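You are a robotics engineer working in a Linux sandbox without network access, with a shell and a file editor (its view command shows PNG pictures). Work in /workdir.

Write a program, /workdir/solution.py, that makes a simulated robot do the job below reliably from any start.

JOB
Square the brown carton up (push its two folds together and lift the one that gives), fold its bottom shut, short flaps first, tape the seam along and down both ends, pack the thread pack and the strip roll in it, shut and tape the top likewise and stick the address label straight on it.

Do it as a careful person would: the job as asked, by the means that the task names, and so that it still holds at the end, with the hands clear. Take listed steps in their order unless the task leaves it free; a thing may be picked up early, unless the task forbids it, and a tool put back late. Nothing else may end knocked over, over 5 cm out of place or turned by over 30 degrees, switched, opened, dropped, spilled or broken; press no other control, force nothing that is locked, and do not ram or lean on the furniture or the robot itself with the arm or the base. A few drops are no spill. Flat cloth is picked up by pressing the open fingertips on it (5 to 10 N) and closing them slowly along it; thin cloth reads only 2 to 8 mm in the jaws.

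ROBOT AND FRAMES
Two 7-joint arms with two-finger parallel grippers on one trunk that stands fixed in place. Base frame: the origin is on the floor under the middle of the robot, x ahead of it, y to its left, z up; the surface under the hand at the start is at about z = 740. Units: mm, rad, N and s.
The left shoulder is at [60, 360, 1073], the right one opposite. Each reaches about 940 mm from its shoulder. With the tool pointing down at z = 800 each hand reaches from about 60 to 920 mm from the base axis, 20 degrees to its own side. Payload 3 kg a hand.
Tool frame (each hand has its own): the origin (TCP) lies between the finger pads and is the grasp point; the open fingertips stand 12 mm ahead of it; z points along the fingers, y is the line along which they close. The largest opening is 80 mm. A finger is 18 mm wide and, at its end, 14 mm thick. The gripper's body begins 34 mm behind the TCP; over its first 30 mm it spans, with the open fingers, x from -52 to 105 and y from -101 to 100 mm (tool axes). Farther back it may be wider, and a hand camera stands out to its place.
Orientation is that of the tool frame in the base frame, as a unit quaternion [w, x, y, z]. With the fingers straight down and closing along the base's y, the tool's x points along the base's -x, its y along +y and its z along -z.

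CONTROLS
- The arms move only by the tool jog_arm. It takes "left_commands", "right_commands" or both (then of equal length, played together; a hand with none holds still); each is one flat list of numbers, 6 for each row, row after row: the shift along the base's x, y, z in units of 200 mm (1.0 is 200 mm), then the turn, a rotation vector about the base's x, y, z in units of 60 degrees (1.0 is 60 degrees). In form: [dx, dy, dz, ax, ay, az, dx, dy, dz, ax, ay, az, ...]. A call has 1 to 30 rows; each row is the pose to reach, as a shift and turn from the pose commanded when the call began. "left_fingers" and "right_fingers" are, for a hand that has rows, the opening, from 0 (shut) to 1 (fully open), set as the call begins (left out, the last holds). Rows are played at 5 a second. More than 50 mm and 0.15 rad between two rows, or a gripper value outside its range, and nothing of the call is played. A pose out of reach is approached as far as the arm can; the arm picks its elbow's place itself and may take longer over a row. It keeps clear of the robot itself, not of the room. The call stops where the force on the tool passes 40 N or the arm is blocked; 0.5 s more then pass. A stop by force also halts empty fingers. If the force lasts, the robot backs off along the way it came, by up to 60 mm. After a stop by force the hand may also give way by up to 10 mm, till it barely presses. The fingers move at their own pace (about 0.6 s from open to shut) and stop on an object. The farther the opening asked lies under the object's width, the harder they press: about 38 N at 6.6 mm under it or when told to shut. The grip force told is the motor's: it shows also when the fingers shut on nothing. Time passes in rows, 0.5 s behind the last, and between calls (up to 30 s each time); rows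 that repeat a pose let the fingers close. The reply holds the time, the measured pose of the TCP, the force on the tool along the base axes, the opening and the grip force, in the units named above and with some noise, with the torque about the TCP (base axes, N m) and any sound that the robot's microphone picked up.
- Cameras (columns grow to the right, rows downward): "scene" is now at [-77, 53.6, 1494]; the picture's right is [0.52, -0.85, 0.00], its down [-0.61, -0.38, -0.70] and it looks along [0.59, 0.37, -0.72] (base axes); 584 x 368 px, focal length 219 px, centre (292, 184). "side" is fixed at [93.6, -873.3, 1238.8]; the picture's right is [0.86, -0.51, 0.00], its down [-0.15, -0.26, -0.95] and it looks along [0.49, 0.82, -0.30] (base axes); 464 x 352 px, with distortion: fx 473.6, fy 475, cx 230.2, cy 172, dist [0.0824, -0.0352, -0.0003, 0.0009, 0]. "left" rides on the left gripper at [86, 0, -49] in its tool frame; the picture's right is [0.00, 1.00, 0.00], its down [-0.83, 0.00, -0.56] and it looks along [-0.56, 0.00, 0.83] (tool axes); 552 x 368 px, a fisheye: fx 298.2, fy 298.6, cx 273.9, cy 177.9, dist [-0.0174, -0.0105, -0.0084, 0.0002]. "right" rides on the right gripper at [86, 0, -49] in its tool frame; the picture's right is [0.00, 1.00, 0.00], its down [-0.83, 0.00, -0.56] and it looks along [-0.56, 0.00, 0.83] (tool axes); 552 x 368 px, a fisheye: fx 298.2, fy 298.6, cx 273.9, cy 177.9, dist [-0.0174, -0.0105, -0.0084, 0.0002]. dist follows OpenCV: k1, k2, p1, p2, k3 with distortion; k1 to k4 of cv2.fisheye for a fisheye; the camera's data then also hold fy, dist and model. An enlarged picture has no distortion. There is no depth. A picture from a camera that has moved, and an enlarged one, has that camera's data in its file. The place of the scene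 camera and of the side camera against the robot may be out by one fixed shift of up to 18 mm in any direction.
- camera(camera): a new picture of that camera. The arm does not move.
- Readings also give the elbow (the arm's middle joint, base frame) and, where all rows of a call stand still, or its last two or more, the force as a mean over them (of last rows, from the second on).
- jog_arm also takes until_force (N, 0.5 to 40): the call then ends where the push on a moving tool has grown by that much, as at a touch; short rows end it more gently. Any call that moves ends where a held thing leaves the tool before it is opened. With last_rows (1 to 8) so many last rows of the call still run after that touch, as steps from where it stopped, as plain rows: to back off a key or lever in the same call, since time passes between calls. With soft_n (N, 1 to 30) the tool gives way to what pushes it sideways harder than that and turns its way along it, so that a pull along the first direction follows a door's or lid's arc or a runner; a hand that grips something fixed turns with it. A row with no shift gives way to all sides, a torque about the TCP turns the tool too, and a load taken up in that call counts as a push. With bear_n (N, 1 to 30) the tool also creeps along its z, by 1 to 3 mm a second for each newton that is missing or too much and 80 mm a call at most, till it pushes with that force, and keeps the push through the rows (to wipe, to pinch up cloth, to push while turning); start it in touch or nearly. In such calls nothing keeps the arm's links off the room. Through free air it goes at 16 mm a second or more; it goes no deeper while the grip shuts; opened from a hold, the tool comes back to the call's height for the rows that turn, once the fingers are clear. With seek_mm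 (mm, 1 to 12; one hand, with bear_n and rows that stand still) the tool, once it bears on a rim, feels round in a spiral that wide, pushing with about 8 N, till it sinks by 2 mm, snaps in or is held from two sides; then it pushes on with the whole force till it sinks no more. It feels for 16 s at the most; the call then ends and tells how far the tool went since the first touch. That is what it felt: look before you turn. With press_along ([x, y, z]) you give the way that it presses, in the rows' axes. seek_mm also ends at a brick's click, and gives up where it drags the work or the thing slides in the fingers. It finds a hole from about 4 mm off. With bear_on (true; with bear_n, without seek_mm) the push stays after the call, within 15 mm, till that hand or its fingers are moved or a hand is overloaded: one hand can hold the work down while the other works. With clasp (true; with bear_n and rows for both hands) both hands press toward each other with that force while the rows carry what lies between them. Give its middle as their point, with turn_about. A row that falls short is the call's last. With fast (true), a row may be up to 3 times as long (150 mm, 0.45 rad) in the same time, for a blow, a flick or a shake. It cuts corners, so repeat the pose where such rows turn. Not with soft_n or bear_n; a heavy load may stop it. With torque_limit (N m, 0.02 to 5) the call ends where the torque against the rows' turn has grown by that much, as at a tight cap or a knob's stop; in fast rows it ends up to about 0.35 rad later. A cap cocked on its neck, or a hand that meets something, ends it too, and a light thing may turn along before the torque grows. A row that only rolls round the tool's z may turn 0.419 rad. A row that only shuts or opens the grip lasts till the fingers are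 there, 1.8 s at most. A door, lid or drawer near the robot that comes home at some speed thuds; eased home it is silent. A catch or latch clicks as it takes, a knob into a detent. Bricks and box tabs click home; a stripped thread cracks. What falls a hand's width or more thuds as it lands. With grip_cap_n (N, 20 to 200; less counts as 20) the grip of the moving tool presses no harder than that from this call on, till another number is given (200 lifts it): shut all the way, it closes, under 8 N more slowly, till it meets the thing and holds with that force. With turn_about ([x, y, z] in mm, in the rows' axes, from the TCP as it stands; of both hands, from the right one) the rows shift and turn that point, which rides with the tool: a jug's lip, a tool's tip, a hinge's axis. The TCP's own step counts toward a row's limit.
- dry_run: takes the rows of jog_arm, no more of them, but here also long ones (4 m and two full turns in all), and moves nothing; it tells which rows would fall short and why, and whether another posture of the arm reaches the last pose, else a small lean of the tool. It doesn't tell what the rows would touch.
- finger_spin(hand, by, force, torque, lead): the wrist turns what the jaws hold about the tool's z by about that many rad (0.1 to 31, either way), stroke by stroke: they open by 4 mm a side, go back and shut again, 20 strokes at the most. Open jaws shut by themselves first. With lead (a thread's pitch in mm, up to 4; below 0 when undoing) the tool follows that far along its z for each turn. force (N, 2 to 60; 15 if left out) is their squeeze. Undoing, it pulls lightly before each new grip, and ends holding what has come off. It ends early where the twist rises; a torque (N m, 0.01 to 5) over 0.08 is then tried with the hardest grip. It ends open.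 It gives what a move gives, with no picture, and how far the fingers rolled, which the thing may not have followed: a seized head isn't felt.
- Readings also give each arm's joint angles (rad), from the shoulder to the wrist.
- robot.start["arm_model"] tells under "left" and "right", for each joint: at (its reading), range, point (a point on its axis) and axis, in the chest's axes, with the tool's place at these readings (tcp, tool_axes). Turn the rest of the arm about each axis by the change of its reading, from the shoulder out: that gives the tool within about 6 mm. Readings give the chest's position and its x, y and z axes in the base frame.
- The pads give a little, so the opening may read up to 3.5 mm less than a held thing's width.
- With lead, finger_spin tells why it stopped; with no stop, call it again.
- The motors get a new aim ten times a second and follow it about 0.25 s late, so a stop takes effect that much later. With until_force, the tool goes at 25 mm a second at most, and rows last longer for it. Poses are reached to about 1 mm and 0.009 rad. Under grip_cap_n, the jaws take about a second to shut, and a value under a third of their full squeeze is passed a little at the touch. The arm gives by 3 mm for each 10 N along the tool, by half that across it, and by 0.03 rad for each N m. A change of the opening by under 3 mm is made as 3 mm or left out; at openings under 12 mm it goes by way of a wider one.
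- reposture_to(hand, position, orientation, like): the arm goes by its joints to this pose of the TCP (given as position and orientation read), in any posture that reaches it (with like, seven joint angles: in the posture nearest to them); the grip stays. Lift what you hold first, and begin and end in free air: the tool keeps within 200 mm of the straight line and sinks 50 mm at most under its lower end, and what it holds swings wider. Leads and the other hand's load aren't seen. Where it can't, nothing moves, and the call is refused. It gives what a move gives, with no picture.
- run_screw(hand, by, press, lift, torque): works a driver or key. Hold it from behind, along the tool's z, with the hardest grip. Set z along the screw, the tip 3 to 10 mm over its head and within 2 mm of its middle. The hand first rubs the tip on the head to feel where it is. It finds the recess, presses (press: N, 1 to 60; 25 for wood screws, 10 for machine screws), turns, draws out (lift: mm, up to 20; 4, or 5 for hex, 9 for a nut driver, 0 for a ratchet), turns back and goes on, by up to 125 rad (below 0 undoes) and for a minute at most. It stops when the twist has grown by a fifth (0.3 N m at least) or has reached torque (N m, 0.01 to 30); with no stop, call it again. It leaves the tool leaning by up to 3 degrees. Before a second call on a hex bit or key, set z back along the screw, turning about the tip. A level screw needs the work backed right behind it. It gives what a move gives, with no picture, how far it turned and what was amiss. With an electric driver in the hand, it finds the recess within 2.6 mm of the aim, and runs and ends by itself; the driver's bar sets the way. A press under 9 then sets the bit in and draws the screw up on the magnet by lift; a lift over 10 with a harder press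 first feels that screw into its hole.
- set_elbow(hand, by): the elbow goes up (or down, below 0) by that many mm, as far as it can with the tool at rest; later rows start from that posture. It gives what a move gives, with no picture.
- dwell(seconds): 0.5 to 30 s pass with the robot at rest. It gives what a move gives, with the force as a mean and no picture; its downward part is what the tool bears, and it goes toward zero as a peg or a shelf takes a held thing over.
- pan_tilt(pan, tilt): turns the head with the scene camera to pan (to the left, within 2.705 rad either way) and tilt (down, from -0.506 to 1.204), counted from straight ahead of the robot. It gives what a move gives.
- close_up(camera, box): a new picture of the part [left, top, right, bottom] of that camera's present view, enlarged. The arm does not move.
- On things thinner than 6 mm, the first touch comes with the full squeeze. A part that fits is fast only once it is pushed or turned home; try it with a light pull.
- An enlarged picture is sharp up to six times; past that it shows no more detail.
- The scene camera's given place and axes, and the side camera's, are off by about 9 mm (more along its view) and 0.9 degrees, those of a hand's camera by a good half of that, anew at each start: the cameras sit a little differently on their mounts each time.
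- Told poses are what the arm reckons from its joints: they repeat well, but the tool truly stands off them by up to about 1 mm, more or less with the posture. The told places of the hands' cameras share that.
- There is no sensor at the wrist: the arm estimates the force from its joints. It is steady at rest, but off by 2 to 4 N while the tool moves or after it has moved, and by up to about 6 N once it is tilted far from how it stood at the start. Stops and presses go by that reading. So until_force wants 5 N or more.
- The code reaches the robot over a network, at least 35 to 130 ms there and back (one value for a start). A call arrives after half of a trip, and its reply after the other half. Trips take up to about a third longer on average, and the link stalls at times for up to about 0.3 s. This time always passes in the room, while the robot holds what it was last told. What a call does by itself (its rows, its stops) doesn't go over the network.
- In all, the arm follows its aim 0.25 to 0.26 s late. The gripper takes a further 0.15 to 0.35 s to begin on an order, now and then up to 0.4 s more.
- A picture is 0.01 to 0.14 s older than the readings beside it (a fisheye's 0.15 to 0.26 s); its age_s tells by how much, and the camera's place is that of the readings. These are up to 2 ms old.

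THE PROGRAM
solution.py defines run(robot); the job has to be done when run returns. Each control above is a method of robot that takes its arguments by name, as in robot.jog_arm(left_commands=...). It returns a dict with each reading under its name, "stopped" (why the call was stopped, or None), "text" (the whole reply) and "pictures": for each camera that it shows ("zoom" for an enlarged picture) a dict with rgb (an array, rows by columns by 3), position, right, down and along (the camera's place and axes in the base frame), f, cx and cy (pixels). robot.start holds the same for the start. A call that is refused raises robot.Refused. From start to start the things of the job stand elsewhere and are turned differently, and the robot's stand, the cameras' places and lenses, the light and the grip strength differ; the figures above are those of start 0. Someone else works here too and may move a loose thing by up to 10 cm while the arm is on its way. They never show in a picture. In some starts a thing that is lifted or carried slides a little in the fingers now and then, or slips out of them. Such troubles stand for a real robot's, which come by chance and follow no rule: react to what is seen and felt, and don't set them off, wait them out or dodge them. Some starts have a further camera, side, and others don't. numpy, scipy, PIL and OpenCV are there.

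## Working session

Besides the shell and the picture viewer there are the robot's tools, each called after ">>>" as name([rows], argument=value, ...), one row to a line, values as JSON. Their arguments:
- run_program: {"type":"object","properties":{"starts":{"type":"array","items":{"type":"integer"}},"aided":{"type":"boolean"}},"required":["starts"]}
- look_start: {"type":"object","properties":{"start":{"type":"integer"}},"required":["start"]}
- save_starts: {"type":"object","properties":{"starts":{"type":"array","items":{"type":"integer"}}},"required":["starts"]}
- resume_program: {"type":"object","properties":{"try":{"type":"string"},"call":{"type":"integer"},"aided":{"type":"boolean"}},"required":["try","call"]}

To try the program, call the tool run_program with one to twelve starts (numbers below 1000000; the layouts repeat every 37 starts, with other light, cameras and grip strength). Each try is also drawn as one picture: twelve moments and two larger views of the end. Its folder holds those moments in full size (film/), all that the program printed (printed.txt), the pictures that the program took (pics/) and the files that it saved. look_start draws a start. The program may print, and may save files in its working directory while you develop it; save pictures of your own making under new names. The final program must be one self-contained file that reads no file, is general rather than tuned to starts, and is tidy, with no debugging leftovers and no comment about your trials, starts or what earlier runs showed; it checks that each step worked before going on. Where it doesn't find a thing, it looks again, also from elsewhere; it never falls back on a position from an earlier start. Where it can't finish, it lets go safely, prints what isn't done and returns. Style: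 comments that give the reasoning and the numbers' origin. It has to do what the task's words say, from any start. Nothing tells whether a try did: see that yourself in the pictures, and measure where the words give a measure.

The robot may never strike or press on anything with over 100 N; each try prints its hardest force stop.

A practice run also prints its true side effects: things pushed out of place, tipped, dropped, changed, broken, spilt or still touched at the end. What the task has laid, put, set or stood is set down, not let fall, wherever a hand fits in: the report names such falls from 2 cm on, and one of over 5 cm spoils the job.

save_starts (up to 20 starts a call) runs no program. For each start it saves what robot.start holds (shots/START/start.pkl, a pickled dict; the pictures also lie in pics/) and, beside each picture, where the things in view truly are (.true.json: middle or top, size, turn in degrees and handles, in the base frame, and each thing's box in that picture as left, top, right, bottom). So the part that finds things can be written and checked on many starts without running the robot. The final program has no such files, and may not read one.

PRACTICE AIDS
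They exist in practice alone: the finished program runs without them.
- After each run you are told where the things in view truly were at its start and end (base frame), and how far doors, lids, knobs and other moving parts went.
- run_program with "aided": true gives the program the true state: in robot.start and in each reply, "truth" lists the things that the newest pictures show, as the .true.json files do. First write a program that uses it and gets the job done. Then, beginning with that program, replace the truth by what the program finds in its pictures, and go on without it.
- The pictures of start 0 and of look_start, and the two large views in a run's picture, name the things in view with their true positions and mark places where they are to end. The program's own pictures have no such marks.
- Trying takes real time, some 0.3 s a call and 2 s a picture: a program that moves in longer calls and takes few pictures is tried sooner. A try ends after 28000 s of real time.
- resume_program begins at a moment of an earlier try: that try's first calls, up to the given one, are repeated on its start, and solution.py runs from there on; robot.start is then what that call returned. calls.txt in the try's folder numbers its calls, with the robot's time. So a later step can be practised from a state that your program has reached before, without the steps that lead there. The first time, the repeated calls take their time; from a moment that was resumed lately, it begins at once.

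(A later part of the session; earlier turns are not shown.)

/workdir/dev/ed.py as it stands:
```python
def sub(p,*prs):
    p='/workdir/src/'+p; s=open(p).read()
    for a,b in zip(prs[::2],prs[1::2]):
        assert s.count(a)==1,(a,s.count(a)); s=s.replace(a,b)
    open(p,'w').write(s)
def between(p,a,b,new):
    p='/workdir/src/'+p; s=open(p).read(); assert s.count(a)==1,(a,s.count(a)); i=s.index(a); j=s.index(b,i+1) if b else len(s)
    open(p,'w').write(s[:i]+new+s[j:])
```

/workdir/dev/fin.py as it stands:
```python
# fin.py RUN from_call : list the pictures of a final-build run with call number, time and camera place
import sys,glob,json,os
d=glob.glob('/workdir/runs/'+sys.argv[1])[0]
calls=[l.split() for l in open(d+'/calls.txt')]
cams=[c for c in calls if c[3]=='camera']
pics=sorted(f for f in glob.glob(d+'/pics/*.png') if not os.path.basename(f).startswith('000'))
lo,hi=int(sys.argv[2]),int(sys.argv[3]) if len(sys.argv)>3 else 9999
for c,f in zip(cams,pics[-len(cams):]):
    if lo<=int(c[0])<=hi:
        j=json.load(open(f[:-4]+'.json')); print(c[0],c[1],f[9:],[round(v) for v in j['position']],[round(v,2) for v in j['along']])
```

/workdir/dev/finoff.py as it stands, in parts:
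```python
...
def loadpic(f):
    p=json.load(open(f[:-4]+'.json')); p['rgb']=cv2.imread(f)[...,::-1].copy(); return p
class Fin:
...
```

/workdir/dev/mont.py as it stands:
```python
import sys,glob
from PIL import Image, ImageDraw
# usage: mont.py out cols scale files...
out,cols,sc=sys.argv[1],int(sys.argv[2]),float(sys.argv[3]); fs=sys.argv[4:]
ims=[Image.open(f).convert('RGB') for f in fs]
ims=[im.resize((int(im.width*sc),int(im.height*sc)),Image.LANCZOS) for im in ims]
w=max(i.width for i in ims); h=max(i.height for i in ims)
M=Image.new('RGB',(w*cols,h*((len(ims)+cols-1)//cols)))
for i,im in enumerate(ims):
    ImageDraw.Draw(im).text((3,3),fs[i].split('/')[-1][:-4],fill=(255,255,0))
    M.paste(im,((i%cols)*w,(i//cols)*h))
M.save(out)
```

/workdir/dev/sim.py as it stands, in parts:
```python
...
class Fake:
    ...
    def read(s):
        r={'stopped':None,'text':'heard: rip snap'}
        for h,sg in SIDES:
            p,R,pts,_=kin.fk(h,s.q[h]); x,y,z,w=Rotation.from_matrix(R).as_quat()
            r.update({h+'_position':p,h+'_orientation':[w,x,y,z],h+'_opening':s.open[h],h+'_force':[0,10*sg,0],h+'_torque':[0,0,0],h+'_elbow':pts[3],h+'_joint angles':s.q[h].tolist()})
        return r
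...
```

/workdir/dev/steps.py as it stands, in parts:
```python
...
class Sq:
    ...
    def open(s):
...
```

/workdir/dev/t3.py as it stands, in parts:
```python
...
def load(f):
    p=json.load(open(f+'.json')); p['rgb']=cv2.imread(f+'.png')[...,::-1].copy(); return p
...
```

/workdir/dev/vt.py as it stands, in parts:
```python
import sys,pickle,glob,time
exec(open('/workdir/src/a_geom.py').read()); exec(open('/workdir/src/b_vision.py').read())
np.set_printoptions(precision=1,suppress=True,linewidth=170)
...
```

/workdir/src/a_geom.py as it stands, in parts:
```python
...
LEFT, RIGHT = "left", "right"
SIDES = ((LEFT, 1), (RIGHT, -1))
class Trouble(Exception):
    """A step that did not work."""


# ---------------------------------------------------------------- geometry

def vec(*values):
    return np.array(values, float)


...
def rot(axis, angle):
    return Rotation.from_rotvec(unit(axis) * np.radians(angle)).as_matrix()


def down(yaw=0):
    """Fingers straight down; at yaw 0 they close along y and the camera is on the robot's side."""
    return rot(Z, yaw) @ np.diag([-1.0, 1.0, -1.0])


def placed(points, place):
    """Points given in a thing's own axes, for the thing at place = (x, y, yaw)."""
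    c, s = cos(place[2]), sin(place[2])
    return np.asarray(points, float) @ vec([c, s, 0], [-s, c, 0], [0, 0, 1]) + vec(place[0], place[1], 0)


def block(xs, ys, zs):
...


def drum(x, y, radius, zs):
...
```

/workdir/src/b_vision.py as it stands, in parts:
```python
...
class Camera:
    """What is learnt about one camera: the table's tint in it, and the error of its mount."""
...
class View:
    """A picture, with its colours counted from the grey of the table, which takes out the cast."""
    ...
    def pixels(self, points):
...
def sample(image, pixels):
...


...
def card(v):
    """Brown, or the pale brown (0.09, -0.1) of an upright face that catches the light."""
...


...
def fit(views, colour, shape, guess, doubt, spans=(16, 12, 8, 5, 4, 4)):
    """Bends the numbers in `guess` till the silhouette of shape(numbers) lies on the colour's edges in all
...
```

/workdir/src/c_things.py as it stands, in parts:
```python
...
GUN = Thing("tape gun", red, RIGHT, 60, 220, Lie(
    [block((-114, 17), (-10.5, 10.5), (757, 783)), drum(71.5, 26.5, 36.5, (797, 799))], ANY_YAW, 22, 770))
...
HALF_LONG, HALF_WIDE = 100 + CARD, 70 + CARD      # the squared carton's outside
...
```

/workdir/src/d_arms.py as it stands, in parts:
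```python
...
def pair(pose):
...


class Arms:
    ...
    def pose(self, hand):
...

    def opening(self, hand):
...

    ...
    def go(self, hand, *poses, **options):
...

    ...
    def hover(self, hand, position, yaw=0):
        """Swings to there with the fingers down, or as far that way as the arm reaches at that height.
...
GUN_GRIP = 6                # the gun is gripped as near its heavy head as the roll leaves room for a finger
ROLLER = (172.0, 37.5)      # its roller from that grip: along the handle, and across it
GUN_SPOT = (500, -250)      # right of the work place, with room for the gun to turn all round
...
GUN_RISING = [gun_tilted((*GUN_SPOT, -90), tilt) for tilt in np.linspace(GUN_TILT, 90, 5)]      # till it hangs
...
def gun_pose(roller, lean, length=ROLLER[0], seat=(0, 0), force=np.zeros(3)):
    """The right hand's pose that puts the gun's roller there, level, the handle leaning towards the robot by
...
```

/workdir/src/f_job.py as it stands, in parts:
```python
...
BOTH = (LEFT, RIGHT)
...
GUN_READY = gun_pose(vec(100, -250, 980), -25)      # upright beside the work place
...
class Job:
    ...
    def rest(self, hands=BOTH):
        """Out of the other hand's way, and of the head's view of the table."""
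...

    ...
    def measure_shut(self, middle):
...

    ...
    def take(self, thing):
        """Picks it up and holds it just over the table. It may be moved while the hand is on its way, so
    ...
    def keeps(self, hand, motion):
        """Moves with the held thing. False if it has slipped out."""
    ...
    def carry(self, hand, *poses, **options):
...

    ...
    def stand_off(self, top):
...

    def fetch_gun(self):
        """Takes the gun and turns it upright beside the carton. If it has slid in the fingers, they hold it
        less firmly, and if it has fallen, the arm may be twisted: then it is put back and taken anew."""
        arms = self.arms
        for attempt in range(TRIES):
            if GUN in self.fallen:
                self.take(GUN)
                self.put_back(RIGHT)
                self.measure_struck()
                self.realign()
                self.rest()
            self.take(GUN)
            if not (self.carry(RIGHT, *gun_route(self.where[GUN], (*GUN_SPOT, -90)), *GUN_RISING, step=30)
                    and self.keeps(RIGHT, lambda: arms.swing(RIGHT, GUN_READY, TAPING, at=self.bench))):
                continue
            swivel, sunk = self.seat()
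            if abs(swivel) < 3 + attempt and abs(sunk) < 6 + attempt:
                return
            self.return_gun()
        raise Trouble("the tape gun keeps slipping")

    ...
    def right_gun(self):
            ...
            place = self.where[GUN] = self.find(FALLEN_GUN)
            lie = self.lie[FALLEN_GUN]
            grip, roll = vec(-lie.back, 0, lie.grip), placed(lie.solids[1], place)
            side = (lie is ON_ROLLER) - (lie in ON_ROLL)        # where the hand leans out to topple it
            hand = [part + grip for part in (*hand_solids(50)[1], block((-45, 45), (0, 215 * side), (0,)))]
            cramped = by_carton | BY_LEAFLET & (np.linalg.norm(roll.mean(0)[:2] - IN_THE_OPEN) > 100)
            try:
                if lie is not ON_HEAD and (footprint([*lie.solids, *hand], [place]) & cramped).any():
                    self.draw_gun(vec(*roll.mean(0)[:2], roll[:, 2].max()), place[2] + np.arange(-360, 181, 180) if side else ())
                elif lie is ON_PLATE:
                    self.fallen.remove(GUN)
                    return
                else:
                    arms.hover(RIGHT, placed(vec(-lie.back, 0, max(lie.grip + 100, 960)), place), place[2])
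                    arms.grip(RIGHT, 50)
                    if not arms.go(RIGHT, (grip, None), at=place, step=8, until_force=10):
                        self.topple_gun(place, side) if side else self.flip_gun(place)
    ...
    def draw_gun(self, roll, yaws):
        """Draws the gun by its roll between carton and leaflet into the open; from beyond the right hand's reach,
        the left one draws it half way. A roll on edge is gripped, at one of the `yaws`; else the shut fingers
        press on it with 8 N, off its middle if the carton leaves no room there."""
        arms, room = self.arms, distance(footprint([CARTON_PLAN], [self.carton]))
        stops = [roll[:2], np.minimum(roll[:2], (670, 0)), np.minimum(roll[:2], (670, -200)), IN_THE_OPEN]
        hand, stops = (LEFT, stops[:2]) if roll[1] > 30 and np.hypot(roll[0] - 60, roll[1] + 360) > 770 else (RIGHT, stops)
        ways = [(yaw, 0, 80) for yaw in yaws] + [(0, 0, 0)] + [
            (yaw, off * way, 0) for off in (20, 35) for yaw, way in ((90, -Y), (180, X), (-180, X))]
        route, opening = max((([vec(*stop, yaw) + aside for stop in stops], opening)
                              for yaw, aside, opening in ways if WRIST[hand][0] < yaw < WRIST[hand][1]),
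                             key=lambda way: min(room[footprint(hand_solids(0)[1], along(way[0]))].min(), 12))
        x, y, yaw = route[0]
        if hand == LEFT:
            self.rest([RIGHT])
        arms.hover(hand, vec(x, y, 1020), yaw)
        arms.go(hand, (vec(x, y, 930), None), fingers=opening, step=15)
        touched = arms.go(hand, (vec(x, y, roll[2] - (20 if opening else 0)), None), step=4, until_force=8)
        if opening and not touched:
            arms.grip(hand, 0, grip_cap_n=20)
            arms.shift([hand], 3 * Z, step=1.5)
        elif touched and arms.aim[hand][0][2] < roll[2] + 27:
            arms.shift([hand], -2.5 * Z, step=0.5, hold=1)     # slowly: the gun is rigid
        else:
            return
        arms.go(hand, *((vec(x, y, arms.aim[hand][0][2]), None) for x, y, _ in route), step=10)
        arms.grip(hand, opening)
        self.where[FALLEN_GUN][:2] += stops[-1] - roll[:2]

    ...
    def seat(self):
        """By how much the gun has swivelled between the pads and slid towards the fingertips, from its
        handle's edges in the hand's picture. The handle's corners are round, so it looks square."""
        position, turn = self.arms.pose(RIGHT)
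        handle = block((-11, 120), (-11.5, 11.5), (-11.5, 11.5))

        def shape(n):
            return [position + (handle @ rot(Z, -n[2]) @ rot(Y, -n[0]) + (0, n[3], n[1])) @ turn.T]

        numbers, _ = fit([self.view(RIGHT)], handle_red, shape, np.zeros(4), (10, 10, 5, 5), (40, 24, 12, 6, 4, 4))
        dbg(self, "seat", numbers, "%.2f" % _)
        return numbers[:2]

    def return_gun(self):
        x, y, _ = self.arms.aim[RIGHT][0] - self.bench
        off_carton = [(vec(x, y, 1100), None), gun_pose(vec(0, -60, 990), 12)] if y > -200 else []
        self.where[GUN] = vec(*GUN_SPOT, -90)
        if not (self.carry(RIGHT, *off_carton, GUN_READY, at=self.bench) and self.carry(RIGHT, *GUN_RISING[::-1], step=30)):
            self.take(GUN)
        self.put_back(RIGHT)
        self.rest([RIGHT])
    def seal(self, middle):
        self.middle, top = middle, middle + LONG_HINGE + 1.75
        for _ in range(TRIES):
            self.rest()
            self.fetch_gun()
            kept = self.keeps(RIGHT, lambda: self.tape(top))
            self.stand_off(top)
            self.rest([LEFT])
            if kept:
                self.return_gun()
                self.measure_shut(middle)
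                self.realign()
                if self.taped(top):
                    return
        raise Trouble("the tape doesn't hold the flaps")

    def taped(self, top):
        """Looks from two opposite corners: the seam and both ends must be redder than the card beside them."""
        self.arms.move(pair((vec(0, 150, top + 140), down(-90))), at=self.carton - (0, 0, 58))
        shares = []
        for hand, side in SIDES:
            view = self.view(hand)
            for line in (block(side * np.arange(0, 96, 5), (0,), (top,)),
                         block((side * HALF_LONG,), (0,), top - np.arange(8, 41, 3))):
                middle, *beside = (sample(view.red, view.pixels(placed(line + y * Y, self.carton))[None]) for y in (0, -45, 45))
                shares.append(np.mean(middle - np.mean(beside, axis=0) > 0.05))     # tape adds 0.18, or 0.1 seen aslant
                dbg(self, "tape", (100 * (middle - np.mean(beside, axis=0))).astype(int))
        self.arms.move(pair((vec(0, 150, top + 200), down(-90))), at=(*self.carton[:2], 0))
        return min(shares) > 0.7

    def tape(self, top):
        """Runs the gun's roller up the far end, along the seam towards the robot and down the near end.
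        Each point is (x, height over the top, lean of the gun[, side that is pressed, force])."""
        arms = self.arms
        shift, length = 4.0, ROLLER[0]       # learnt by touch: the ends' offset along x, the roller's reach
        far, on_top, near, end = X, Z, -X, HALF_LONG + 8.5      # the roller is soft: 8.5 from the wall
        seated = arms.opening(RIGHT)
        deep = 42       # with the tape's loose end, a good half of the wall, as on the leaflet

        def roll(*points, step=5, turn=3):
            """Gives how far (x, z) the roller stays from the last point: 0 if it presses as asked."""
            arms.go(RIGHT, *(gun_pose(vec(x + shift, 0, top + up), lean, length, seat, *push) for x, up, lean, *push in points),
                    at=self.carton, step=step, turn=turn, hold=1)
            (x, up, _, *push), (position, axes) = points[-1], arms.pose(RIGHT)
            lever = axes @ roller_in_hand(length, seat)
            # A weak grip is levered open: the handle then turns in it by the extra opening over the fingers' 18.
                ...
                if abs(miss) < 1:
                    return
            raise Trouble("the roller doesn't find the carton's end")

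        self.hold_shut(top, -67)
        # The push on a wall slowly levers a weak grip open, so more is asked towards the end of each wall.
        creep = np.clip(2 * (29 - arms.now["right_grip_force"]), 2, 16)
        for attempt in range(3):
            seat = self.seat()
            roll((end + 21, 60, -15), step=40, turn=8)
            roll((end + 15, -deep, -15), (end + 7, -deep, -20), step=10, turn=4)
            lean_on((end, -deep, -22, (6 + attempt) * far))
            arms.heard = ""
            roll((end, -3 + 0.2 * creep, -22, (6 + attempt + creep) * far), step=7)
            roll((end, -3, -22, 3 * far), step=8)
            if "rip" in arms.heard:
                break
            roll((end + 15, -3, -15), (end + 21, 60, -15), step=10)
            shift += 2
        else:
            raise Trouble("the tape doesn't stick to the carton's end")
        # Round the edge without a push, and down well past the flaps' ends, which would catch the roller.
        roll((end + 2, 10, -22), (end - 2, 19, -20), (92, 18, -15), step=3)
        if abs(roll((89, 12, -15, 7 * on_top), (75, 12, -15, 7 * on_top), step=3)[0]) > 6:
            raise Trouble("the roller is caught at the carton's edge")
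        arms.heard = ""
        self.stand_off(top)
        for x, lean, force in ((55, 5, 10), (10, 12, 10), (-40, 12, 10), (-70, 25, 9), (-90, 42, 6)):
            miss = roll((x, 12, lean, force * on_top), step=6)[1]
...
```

View /tmp/a.png

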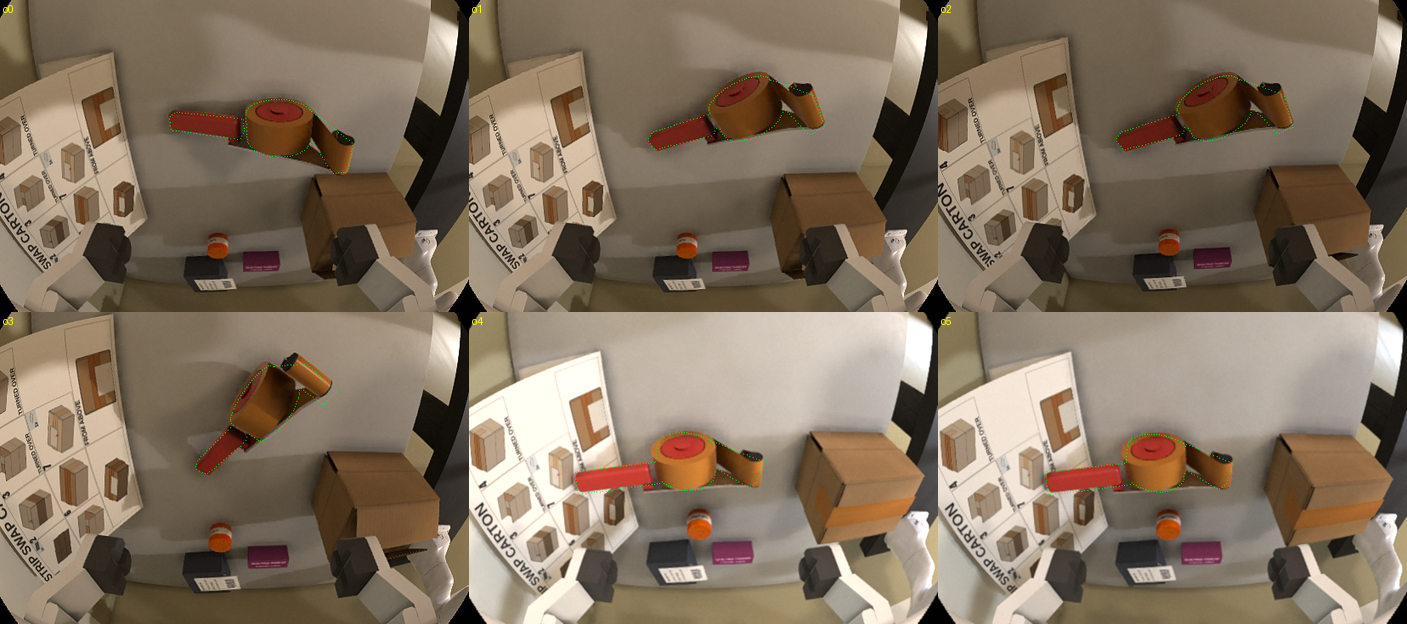

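```bash
cd /workdir; python3 dev/fin.py 126_start3013 255 | cut -c1-120 | sed 's/runs.*pics.//; s/\] \[.*/]/' | tr '\n' ';'; echo; sed -n '470,551p' runs/126_start3013/calls.txt | awk '{printf "%s:%s:%s ", $1,$2,substr($4,1,3)}'
```

```text
257 469.8 299_left.png [451, 259, 1252];259 471.0 301_right.png [451, -141, 1251];265 480.4 307_right.png [484, -361, 1068];269 484.3 311_right.png [548, -349, 874];277 504.4 320_right.png [693, -239, 1198];283 513.5 326_right.png [693, -239, 1198];337 626.6 384_left.png [450, 259, 1252];339 627.8 386_right.png [450, -142, 1251];342 631.3 389_left.png [652, 181, 1093];344 632.4 391_right.png [249, -64, 1092];369 687.2 418_left.png [450, 260, 1184];371 688.3 420_right.png [450, -140, 1183];383 722.5 433_left.png [451, 261, 1183];385 723.6 435_right.png [451, -139, 1183];391 733.2 441_left.png [514, 304, 1030];395 736.7 445_left.png [534, 303, 892];409 764.0 460_left.png [450, 61, 1075];415 772.5 466_left.png [451, 260, 1184];417 773.6 468_right.png [450, -139, 1183];423 783.8 474_left.png [568, 450, 1030];427 787.5 478_left.png [605, 471, 893];441 819.4 493_left.png [451, 62, 1075];447 827.9 499_left.png [451, 262, 1183];449 829.2 501_right.png [450, -138, 1183];474 904.5 528_left.png [451, 261, 1184];476 905.7 530_right.png [451, -139, 1183];482 915.1 536_right.png [483, -361, 1068];486 919.1 540_right.png [551, -348, 874];494 939.2 549_right.png [693, -238, 1199];500 948.7 555_right.png [693, -239, 1199];514 969.0 569_right.png [708, 16, 1135];522 981.7 577_right.png [709, 14, 1135];
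470:898.8:rep 471:902.1:rep 472:903.4:jog 473:904.5:dwe 474:904.5:cam 475:905.6:dwe 476:905.7:cam 477:908.5:rep 478:910.6:rep 479:912.4:rep 480:913.9:jog 481:915.0:dwe 482:915.1:cam 483:916.6:rep 484:918.0:jog 485:919.0:dwe 486:919.1:cam 487:921.9:jog 488:923.9:jog 489:927.7:jog 490:931.9:jog 491:936.0:jog 492:938.0:rep 493:939.1:dwe 494:939.2:cam 495:941.2:rep 496:942.6:jog 497:945.2:jog 498:947.6:jog 499:948.7:dwe 500:948.7:cam 501:950.9:jog 502:954.3:jog 503:955.5:jog 504:957.1:jog 505:958.0:jog 506:959.0:jog 507:960.0:jog 508:960.9:jog 509:962.0:jog 510:963.9:jog 511:965.1:jog 512:967.9:jog 513:968.9:dwe 514:969.0:cam 515:970.0:jog 516:973.4:jog 517:974.5:jog 518:976.5:jog 519:977.8:jog 520:980.5:jog 521:981.6:dwe 522:981.7:cam 523:982.7:jog 524:986.0:jog 525:987.3:jog 526:988.9:jog 527:990.5:jog 528:992.0:jog 529:993.6:jog 530:994.8:jog 531:996.0:jog 532:997.9:jog 533:999.1:jog 534:1001.8:jog 535:1002.6:jog 536:1004.7:dwe 537:1006.2:jog 538:1008.2:jog 539:1009.4:jog 540:1011.3:rep 541:1015.1:jog 542:1019.6:jog 543:1024.7:jog 544:1030.7:jog 545:1031.5:jog 546:1032.8:jog 547:1035.2:jog 548:1036.2:jog 549:1037.5:jog 550:1039.8:rep 551:1040.5:rep 
```

```bash
cd /workdir/runs/126_start3013/pics; python3 /workdir/dev/mont.py /tmp/a.png 3 0.8 326_right.png 389_left.png 391_right.png 536_right.png 540_right.png 555_right.png 569_right.png 577_right.png ../film/11*.png; cd /workdir;  sed -n '283,312p' runs/126_start3013/calls.txt | awk '{printf "%s:%s:%s ", $1,$2,substr($4,1,3)}'
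```

```text
283:513.5:cam 284:515.7:jog 285:519.2:jog 286:520.4:jog 287:521.6:jog 288:522.5:jog 289:523.5:jog 290:524.5:jog 291:525.4:jog 292:527.4:jog 293:528.6:jog 294:533.7:jog 295:536.1:jog 296:537.7:jog 297:538.6:jog 298:540.5:rep 299:544.1:jog 300:547.3:jog 301:549.9:jog 302:553.0:jog 303:556.2:jog 304:558.1:rep 305:559.3:jog 306:561.9:jog 307:564.2:jog 308:566.4:jog 309:570.3:jog 310:574.3:jog 311:575.9:jog 312:576.8:jog 
```

View /tmp/a.png

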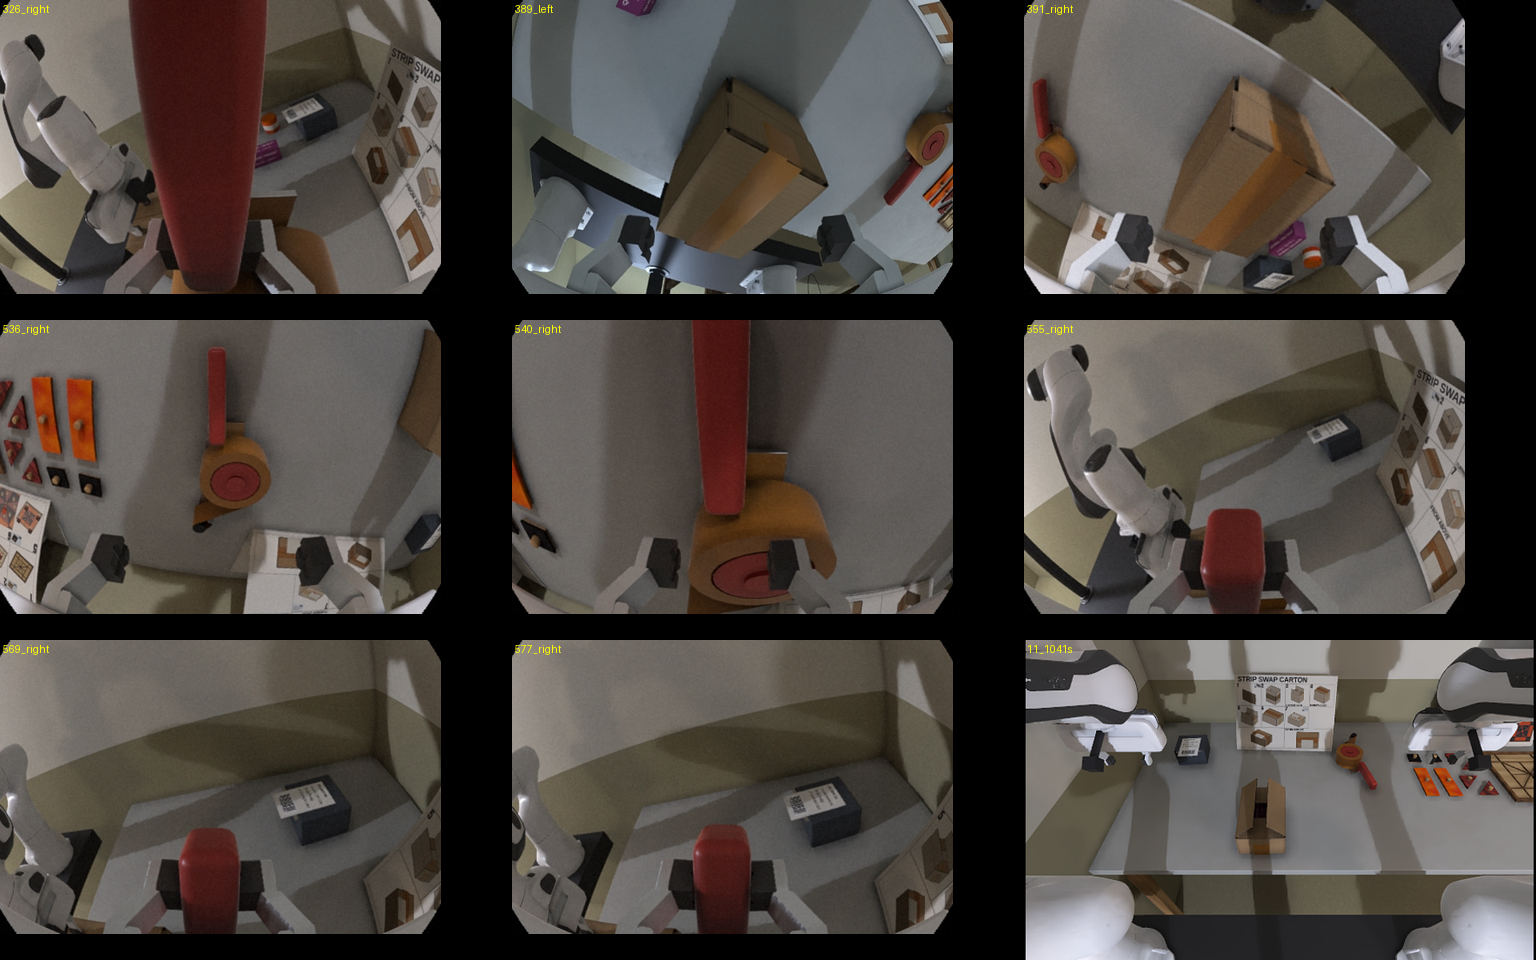

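```bash
cd /workdir; grep -h " seat " runs/118_*/printed.txt runs/120_*/printed.txt | awk '{print $NF}' | sort | uniq -c | tr '\n' ' '; cat > /tmp/t.py <<'E'
exec(open('/workdir/dev/finoff.py').read())
ims=[]
for r in sorted(glob.glob('/workdir/runs/126_*')):
    for f in sorted(glob.glob(r+'/pics/*_right.png')):
        p=json.load(open(f[:-4]+'.json'))
        if abs(p['position'][2]-1198)<4 and p['along'][1]>0.8:
            ims.append(f); break
ims+=['/workdir/runs/126_start3013/pics/549_right.png']
M=[np.clip(cv2.imread(f)[200:,120:460]*1.4,0,255).astype(np.uint8) for f in ims[:11]+ims[-1:]]
cv2.imwrite('/tmp/a.png',np.vstack([np.hstack(M[i:i+4]) for i in (0,4,8)]))
E
python3 /tmp/t.py
```

```text
      2 0.76       1 0.77       1 0.80       2 0.81       1 0.87       1 0.88       1 0.89       2 0.90       2 0.91       7 0.92       4 0.93       7 0.94       2 0.95       2 0.96       6 0.97      10 0.98      47 1.00 
```

View /tmp/a.png

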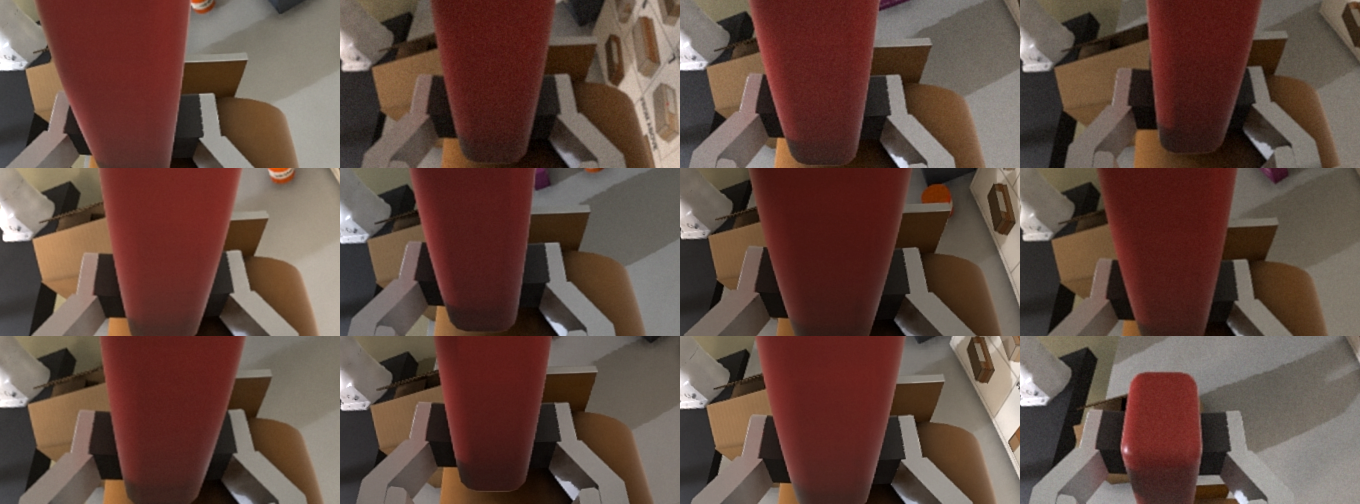

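```bash
cd /workdir; cat > /tmp/t.py <<'E'
exec(open('/workdir/dev/finoff.py').read())
A=np.column_stack([(0,1,0),(-0.83,0,-0.56),(-0.56,0,0.83)]); A/=np.linalg.norm(A,axis=0)
def cams(r):
    if '126_' in r: return Fin(r.split('/')[-1]).cam
    c={k:Camera() for k in ('left','right')}
    for k,(t,m) in pickle.load(open(r+'/state_2.pkl','rb'))[1]['cams'].items():
        if k in c: c[k].tint,c[k].mount=t,m
    return c
for r in sorted(glob.glob('/workdir/runs/126_*')+glob.glob('/workdir/runs/120_*')+glob.glob('/workdir/runs/118_*')):
    try: C=cams(r)
    except Exception as e: print(r,'ERR',e); continue
    out=[]; last=-9
    for f in sorted(glob.glob(r+'/pics/*_right.png')):
        p=json.load(open(f[:-4]+'.json')); k=int(os.path.basename(f)[:3])
        if abs(p['position'][2]-1198)<4 and p['along'][1]>0.8 and k>last+8:
            last=k; v=View(loadpic(f),C['right'],22); turn=v.axes@np.linalg.inv(A); position=v.position-turn@vec(86,0,-49)
            handle = block((-11, 120), (-11.5, 11.5), (-11.5, 11.5))
            def seated(pts,n): return position + (pts @ rot(Z, -n[2]) @ rot(Y, -n[0]) + (0, n[3], n[1])) @ turn.T
            n,share=fit([v],handle_red,lambda n:[seated(handle,n)],np.zeros(4),(10,10,5,5),(40,24,12,6,4,4))
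            rim=drum(-67,25,53,(24,))[3:6]
            slides=np.arange(-8,31,2)
            s=sample(v.red-v.blue,v.pixels(seated(rim-slides[:,None,None]*X,n))).min(1)>0.4
            out.append('%d (%.0f %.0f %.0f sh%.1f)'%(slides[s].min(initial=99),n[0],n[1],n[2],share))
    print(r[-13:],' | '.join(out))
E
python3 /tmp/t.py 2>&1 | grep -v calibrated
```

```text
118_start1999 0 (-2 0 -0 sh0.9) | 0 (-1 1 -0 sh1.0)
118_start2001 0 (-1 1 0 sh0.8)
118_start2004 0 (-1 -1 1 sh0.9) | 0 (-1 -0 1 sh0.9)
118_start2005 0 (-1 0 0 sh0.9) | 0 (-0 0 0 sh0.9)
118_start2007 0 (-0 1 -0 sh1.0) | 0 (-1 2 0 sh1.0)
118_start2010 2 (-0 1 0 sh0.9) | 0 (-1 1 0 sh0.9)
118_start2012 2 (0 2 0 sh1.0) | 4 (0 2 0 sh1.0)
118_start2015 0 (-1 1 0 sh0.9) | 0 (-1 1 0 sh1.0)
118_start2018 0 (-1 1 1 sh1.0) | 2 (-1 1 1 sh1.0)
118_start2023 4 (0 -1 -0 sh0.9) | 4 (-0 -1 -0 sh0.9)
118_start2025 2 (-1 0 -0 sh0.9) | 0 (-0 0 -0 sh1.0)
118_start2031 -2 (-1 -1 1 sh0.9) | 0 (-1 1 1 sh0.9)
120_start1003 2 (0 1 -0 sh1.0) | 2 (0 0 -0 sh1.0)
120_start1004 0 (-0 0 0 sh1.0) | 0 (0 0 0 sh1.0) | 2 (-0 0 0 sh1.0)
120_start1007 -2 (-1 1 0 sh1.0) | 0 (-0 0 0 sh1.0)
120_start1017 0 (-1 3 0 sh1.0) | 2 (-0 3 0 sh1.0)
120_start1020 0 (-1 1 -0 sh1.0) | 0 (-0 1 -0 sh1.0)
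120_start1023 0 (-1 0 -0 sh1.0)
120_start2000 2 (-0 1 0 sh1.0) | 2 (0 1 0 sh1.0)
120_start2001 0 (-1 1 0 sh0.8) | 0 (-1 0 0 sh0.8)
120_start2008 0 (-1 2 -0 sh0.9) | 0 (-1 1 -0 sh0.9) | 0 (-1 1 -0 sh0.9)
120_start2011 2 (-0 1 0 sh0.9) | 2 (0 1 0 sh1.0)
120_start2016 0 (-1 2 0 sh1.0) | 0 (-1 2 0 sh1.0)
120_start2024 2 (-1 2 0 sh1.0) | 2 (0 3 0 sh1.0) | 2 (0 2 0 sh1.0)
126_start2997 2 (-0 1 -0 sh0.9) | 2 (0 2 -0 sh0.9)
126_start3008 
126_start3012 2 (-0 1 0 sh1.0) | 2 (-0 1 0 sh1.0)
126_start3013 0 (-0 -0 0 sh0.9) | 99 (-0 1 -1 sh0.0)
126_start3016 2 (-1 -1 1 sh0.8) | 0 (-1 -0 1 sh0.8)
126_start3019 4 (-0 2 -0 sh1.0) | 2 (-0 2 -0 sh1.0) | 4 (-0 2 -0 sh1.0)
126_start3020 0 (-1 2 -0 sh1.0) | 0 (-1 3 -0 sh1.0) | 0 (-1 3 0 sh1.0)
126_start3025 2 (0 1 0 sh1.0) | 2 (-0 1 0 sh1.0)
126_start3027 0 (-0 -0 -0 sh1.0) | 2 (0 -0 -0 sh1.0)
126_start3029 0 (-1 4 0 sh1.0) | 0 (-1 4 0 sh1.0)
126_start3031 2 (-0 2 0 sh1.0) | 0 (-1 2 0 sh1.0)
126_start3033 2 (-0 1 0 sh1.0) | 2 (0 0 0 sh1.0)
```

```bash
cd /workdir; cat > /tmp/e.py <<'E'
exec(open('dev/ed.py').read())
sub('a_geom.py',
'''    """A step that did not work."""
''','''    """A step that did not work."""


class BadGrip(Trouble):
    """The tape gun has to be taken anew; no tape is on the carton yet."""
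''')
sub('f_job.py',
'''            swivel, sunk = self.seat()
            if abs(swivel) < 3 + attempt and abs(sunk) < 6 + attempt:
                return
            self.return_gun()
''','''            swivel, sunk, slid = self.seat()
            if abs(swivel) < 3 + attempt and abs(sunk) < 6 + attempt and slid < 8 + attempt:
                return
            self.return_gun(slid)
''',
'''place[2] + np.arange(-360, 181, 180) if side else ())''','''place[2] + vec(0, -180, 180) if side else ())''',
'''        x, y, yaw = route[0]
        if hand == LEFT:
            self.rest([RIGHT])
        arms.hover(hand, vec(x, y, 1020), yaw)
        arms.go(hand, (vec(x, y, 930), None), fingers=opening, step=15)
        touched = arms.go(hand, (vec(x, y, roll[2] - (20 if opening else 0)), None), step=4, until_force=8)
        if opening and not touched:
''','''        x, y, yaw = route[0]
        # Fingers that point outward reach 3 further for each degree.
        lean = np.interp(np.hypot(x - 60, y - 360 * dict(SIDES)[hand]), (760, 850), (0, 35))
        if hand == LEFT:
            self.rest([RIGHT])
        arms.hover(hand, vec(x, y, 1020), yaw)
        arms.go(hand, (vec(x, y, 930), rot(Y, -lean) @ down(yaw)), fingers=opening, step=15)
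        touched = arms.go(hand, (vec(x, y, roll[2] - (20 if opening else 0)), None), step=4, until_force=8)
        if opening and arms.aim[hand][0][2] < roll[2]:      # the hand's body may meet the gun's plate a little early
''',
'''        """By how much the gun has swivelled between the pads and slid towards the fingertips, from its
        handle's edges in the hand's picture. The handle's corners are round, so it looks square."""
        position, turn = self.arms.pose(RIGHT)
        handle = block((-11, 120), (-11.5, 11.5), (-11.5, 11.5))

        def shape(n):
            return [position + (handle @ rot(Z, -n[2]) @ rot(Y, -n[0]) + (0, n[3], n[1])) @ turn.T]

        numbers, _ = fit([self.view(RIGHT)], handle_red, shape, np.zeros(4), (10, 10, 5, 5), (40, 24, 12, 6, 4, 4))
        dbg(self, "seat", numbers, "%.2f" % _)
        return numbers[:2]

    def return_gun(self):
        x, y, _ = self.arms.aim[RIGHT][0] - self.bench
        off_carton = [(vec(x, y, 1100), None), gun_pose(vec(0, -60, 990), 12)] if y > -200 else []
        self.where[GUN] = vec(*GUN_SPOT, -90)
        if not (self.carry(RIGHT, *off_carton, GUN_READY, at=self.bench) and self.carry(RIGHT, *GUN_RISING[::-1], step=30)):
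            self.take(GUN)
''','''        """By how much the gun has swivelled between the pads, sunk towards the fingertips and slid along its
        handle. The handle's edges in the hand's picture tell the first two (its corners are round, so it
        looks square), and the rim of the roll, which shows beside one finger, tells the third."""
        view, (position, turn) = self.view(RIGHT), self.arms.pose(RIGHT)
        handle, rim = block((-11, 120), (-11.5, 11.5), (-11.5, 11.5)), drum(-67, 25, 53, (24,))[3:6]

        def held(points, n):
            return position + (points @ rot(Z, -n[2]) @ rot(Y, -n[0]) + (0, n[3], n[1])) @ turn.T

        numbers, share = fit([view], handle_red, lambda n: [held(handle, n)], np.zeros(4), (10, 10, 5, 5), (40, 24, 12, 6, 4, 4))
        slides = np.arange(0, 31, 2)
        on_roll = sample(view.red - view.blue, view.pixels(held(rim - slides[:, None, None] * X, numbers))).min(1) > 0.4
        dbg(self, "seat", numbers, "%.2f" % share, "slid", slides[on_roll].min(initial=GUN_TAIL))
        return *numbers[:2], slides[on_roll & (share > 0.3)].min(initial=GUN_TAIL)

    def return_gun(self, slid=0):
        """Lays the gun back in its place; it may hang lower than usual by `slid`."""
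        x, y, z = self.arms.aim[RIGHT][0] - self.bench
        off_carton = [(vec(x, y, 1100), None), gun_pose(vec(0, -60, 990), 12)] if y > -200 else []
        if slid and off_carton:
            off_carton = [(vec(x, -250, z), None)]      # it hangs behind the carton
        sinking = [(position + slid * Z, turn) for position, turn in GUN_RISING[::-1]]
        self.where[GUN] = vec(*GUN_SPOT, -90)
        if not (self.carry(RIGHT, *off_carton, GUN_READY, at=self.bench) and self.carry(RIGHT, *sinking, step=30)):
            self.take(GUN)
''',
'''            kept = self.keeps(RIGHT, lambda: self.tape(top))
            self.stand_off(top)
            self.rest([LEFT])
            if kept:
                self.return_gun()
                self.measure_shut(middle)
''','''            try:
                done = self.keeps(RIGHT, lambda: self.tape(top))
            except BadGrip:
                done = False
            self.stand_off(top)
            self.rest([LEFT])
            if RIGHT in self.held:
                self.return_gun(0 if done else GUN_TAIL)
            if done:
                self.measure_shut(middle)
''',
'''        """Looks from two opposite corners: the seam and both ends must be redder than the card beside them."""
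        self.arms.move(pair((vec(0, 150, top + 140), down(-90))), at=self.carton - (0, 0, 58))
        shares = []
        for hand, side in SIDES:
            view = self.view(hand)
            for line in (block(side * np.arange(0, 96, 5), (0,), (top,)),
                         block((side * HALF_LONG,), (0,), top - np.arange(8, 41, 3))):
                middle, *beside = (sample(view.red, view.pixels(placed(line + y * Y, self.carton))[None]) for y in (0, -45, 45))
                shares.append(np.mean(middle - np.mean(beside, axis=0) > 0.05))     # tape adds 0.18, or 0.1 seen aslant
                dbg(self, "tape", (100 * (middle - np.mean(beside, axis=0))).astype(int))
        self.arms.move(pair((vec(0, 150, top + 200), down(-90))), at=(*self.carton[:2], 0))
        return min(shares) > 0.7
''','''        """Looks from two opposite corners: the seam and both ends must be redder than the card beside them.
        Tape adds 0.18; where it mirrors the light it adds less, but then it is lighter than the card."""
        def shows(view, line):
            reds, lights = (sample(image, view.pixels(placed(line + vec(0, -45, 45)[:, None, None] * Y, self.carton)))
                            for image in (view.red, view.light))
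            dbg(self, "tape", (100 * (reds[0] - reds[1:].mean(0))).astype(int))
            return reds[0] - reds[1:].mean(0) + 0.2 * (lights[0] - lights[1:].max(0)).clip(0) > 0.05

        self.arms.move(pair((vec(0, 150, top + 140), down(-90))), at=self.carton - (0, 0, 58))
        views = [self.view(hand) for hand in BOTH]
        self.arms.move(pair((vec(0, 150, top + 200), down(-90))), at=(*self.carton[:2], 0))
        seam = np.any([shows(view, block(range(-95, 96, 5), (0,), (top,))) for view in views], axis=0)
        ends = [shows(view, block((side * HALF_LONG,), (0,), top - np.arange(8, 41, 3))) for view, side in zip(views, (1, -1))]
        return seam.mean() > 0.85 and min(map(np.mean, ends)) > 0.7
''',
'''        seated = arms.opening(RIGHT)
''','''        seated, seat = arms.opening(RIGHT), (0, 0)
''',
'''            seat = self.seat()
            roll((end + 21, 60, -15), step=40, turn=8)
''','''            roll((end + 21, 60, -15), step=40, turn=8)
            *seat, slid = self.seat()
            if slid > 17:       # more than fetch_gun lets pass
                raise BadGrip("the tape gun has slid in the fingers")
''',
'''            raise Trouble("the tape doesn't stick to the carton's end")''','''            raise BadGrip("the tape doesn't stick to the carton's end")''')
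sub('d_arms.py','''ROLLER = (172.0''','''GUN_TAIL = 110              # so far can it slide along its handle and still be held
ROLLER = (172.0''')
E
python3 /tmp/e.py
cat > /tmp/t.py <<'E'
exec(open('/workdir/dev/finoff.py').read())
def dbg(*a): pass
def cams(r):
    if '126_' in r: return Fin(r.split('/')[-1]).cam
    c={k:Camera() for k in ('left','right')}
    for k,(t,m) in pickle.load(open(r+'/state_2.pkl','rb'))[1]['cams'].items():
        if k in c: c[k].tint,c[k].mount=t,m
    return c
for r in sorted(glob.glob('/workdir/runs/126_*')+glob.glob('/workdir/runs/120_*')):
    try: C=cams(r)
    except Exception as e: continue
    fs=sorted(glob.glob(r+'/pics/*.png')); P=[json.load(open(f[:-4]+'.json')) for f in fs]; out=[]
    for i in range(len(fs)-1):
        if fs[i].endswith('left.png') and fs[i+1].endswith('right.png') and P[i]['along'][0]<-0.4 and P[i+1]['along'][0]>0.4 and P[i]['along'][1]<-0.2:
            a,b=vec(*P[i]['position']),vec(*P[i+1]['position']); c=(a+b)/2; top=c[2]-189; yaw=np.degrees(np.arctan2(*(a-b)[1::-1]))-32
            views=[View(loadpic(fs[i]),C['left'],80),View(loadpic(fs[i+1]),C['right'],80)]
            class A:
                def move(*a,**k): pass
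            j=Job.__new__(Job); j.arms=A(); j.carton=vec(c[0],c[1],yaw); it=iter(views); j.view=lambda h:next(it)
            def shows(view,line):
                reds, lights = (sample(image, view.pixels(placed(line + vec(0, -45, 45)[:, None, None] * Y, j.carton))) for image in (view.red, view.light))
                return reds[0] - reds[1:].mean(0) + 0.2 * (lights[0] - lights[1:].max(0)).clip(0)
            seam=np.max([shows(v,block(range(-95,96,5),(0,),(top,))) for v in views],axis=0)
            ends=[shows(v,block((s*HALF_LONG,),(0,),top-np.arange(8,41,3))) for v,s in zip(views,(1,-1))]
            out.append('%s seam %.2f ends %.2f %.2f'%(j.taped(top),np.quantile(seam,.15),*[np.quantile(e,.3) for e in ends]))
    print(r[-13:],' | '.join(out))
E
python3 /tmp/t.py
```

```text
120_start1003 True seam 0.17 ends 0.12 0.15 | True seam 0.17 ends 0.15 0.18
120_start1004 True seam 0.17 ends 0.11 0.13 | True seam 0.17 ends 0.14 0.15
120_start1007 True seam 0.16 ends 0.13 0.14 | True seam 0.18 ends 0.15 0.15
120_start1017 True seam 0.18 ends 0.12 0.17 | True seam 0.20 ends 0.14 0.20
120_start1020 True seam 0.16 ends 0.12 0.12 | True seam 0.18 ends 0.14 0.16
120_start1023 True seam 0.17 ends 0.13 0.12
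120_start2000 True seam 0.17 ends 0.10 0.13 | True seam 0.18 ends 0.16 0.16
120_start2001 True seam 0.16 ends 0.11 0.16 | True seam 0.18 ends 0.15 0.16
120_start2008 True seam 0.17 ends 0.13 0.18 | True seam 0.19 ends 0.12 0.19
120_start2011 True seam 0.16 ends 0.12 0.14 | True seam 0.18 ends 0.15 0.18
120_start2016 True seam 0.17 ends 0.11 0.15 | True seam 0.18 ends 0.15 0.19
120_start2024 True seam 0.18 ends 0.13 0.13 | False seam 0.18 ends 0.01 0.10 | True seam 0.18 ends 0.16 0.08
126_start2997 True seam 0.17 ends 0.13 0.16 | True seam 0.17 ends 0.14 0.18
126_start3008 
126_start3012 True seam 0.17 ends 0.11 0.16 | True seam 0.18 ends 0.13 0.18
126_start3013 True seam 0.16 ends 0.13 0.14
126_start3016 True seam 0.16 ends 0.12 0.15 | True seam 0.18 ends 0.15 0.15
126_start3019 True seam 0.18 ends 0.11 0.18 | True seam 0.18 ends 0.11 0.19
126_start3020 True seam 0.16 ends 0.13 0.18 | True seam 0.18 ends 0.16 0.19
126_start3025 True seam 0.17 ends 0.13 0.16 | True seam 0.18 ends 0.16 0.18
126_start3027 True seam 0.17 ends 0.13 0.17 | True seam 0.20 ends 0.15 0.20
126_start3029 True seam 0.17 ends 0.12 0.18 | True seam 0.18 ends 0.13 0.20
126_start3031 True seam 0.17 ends 0.12 0.15 | True seam 0.18 ends 0.16 0.16
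126_start3033 True seam 0.17 ends 0.11 0.17 | True seam 0.19 ends 0.15 0.19
```

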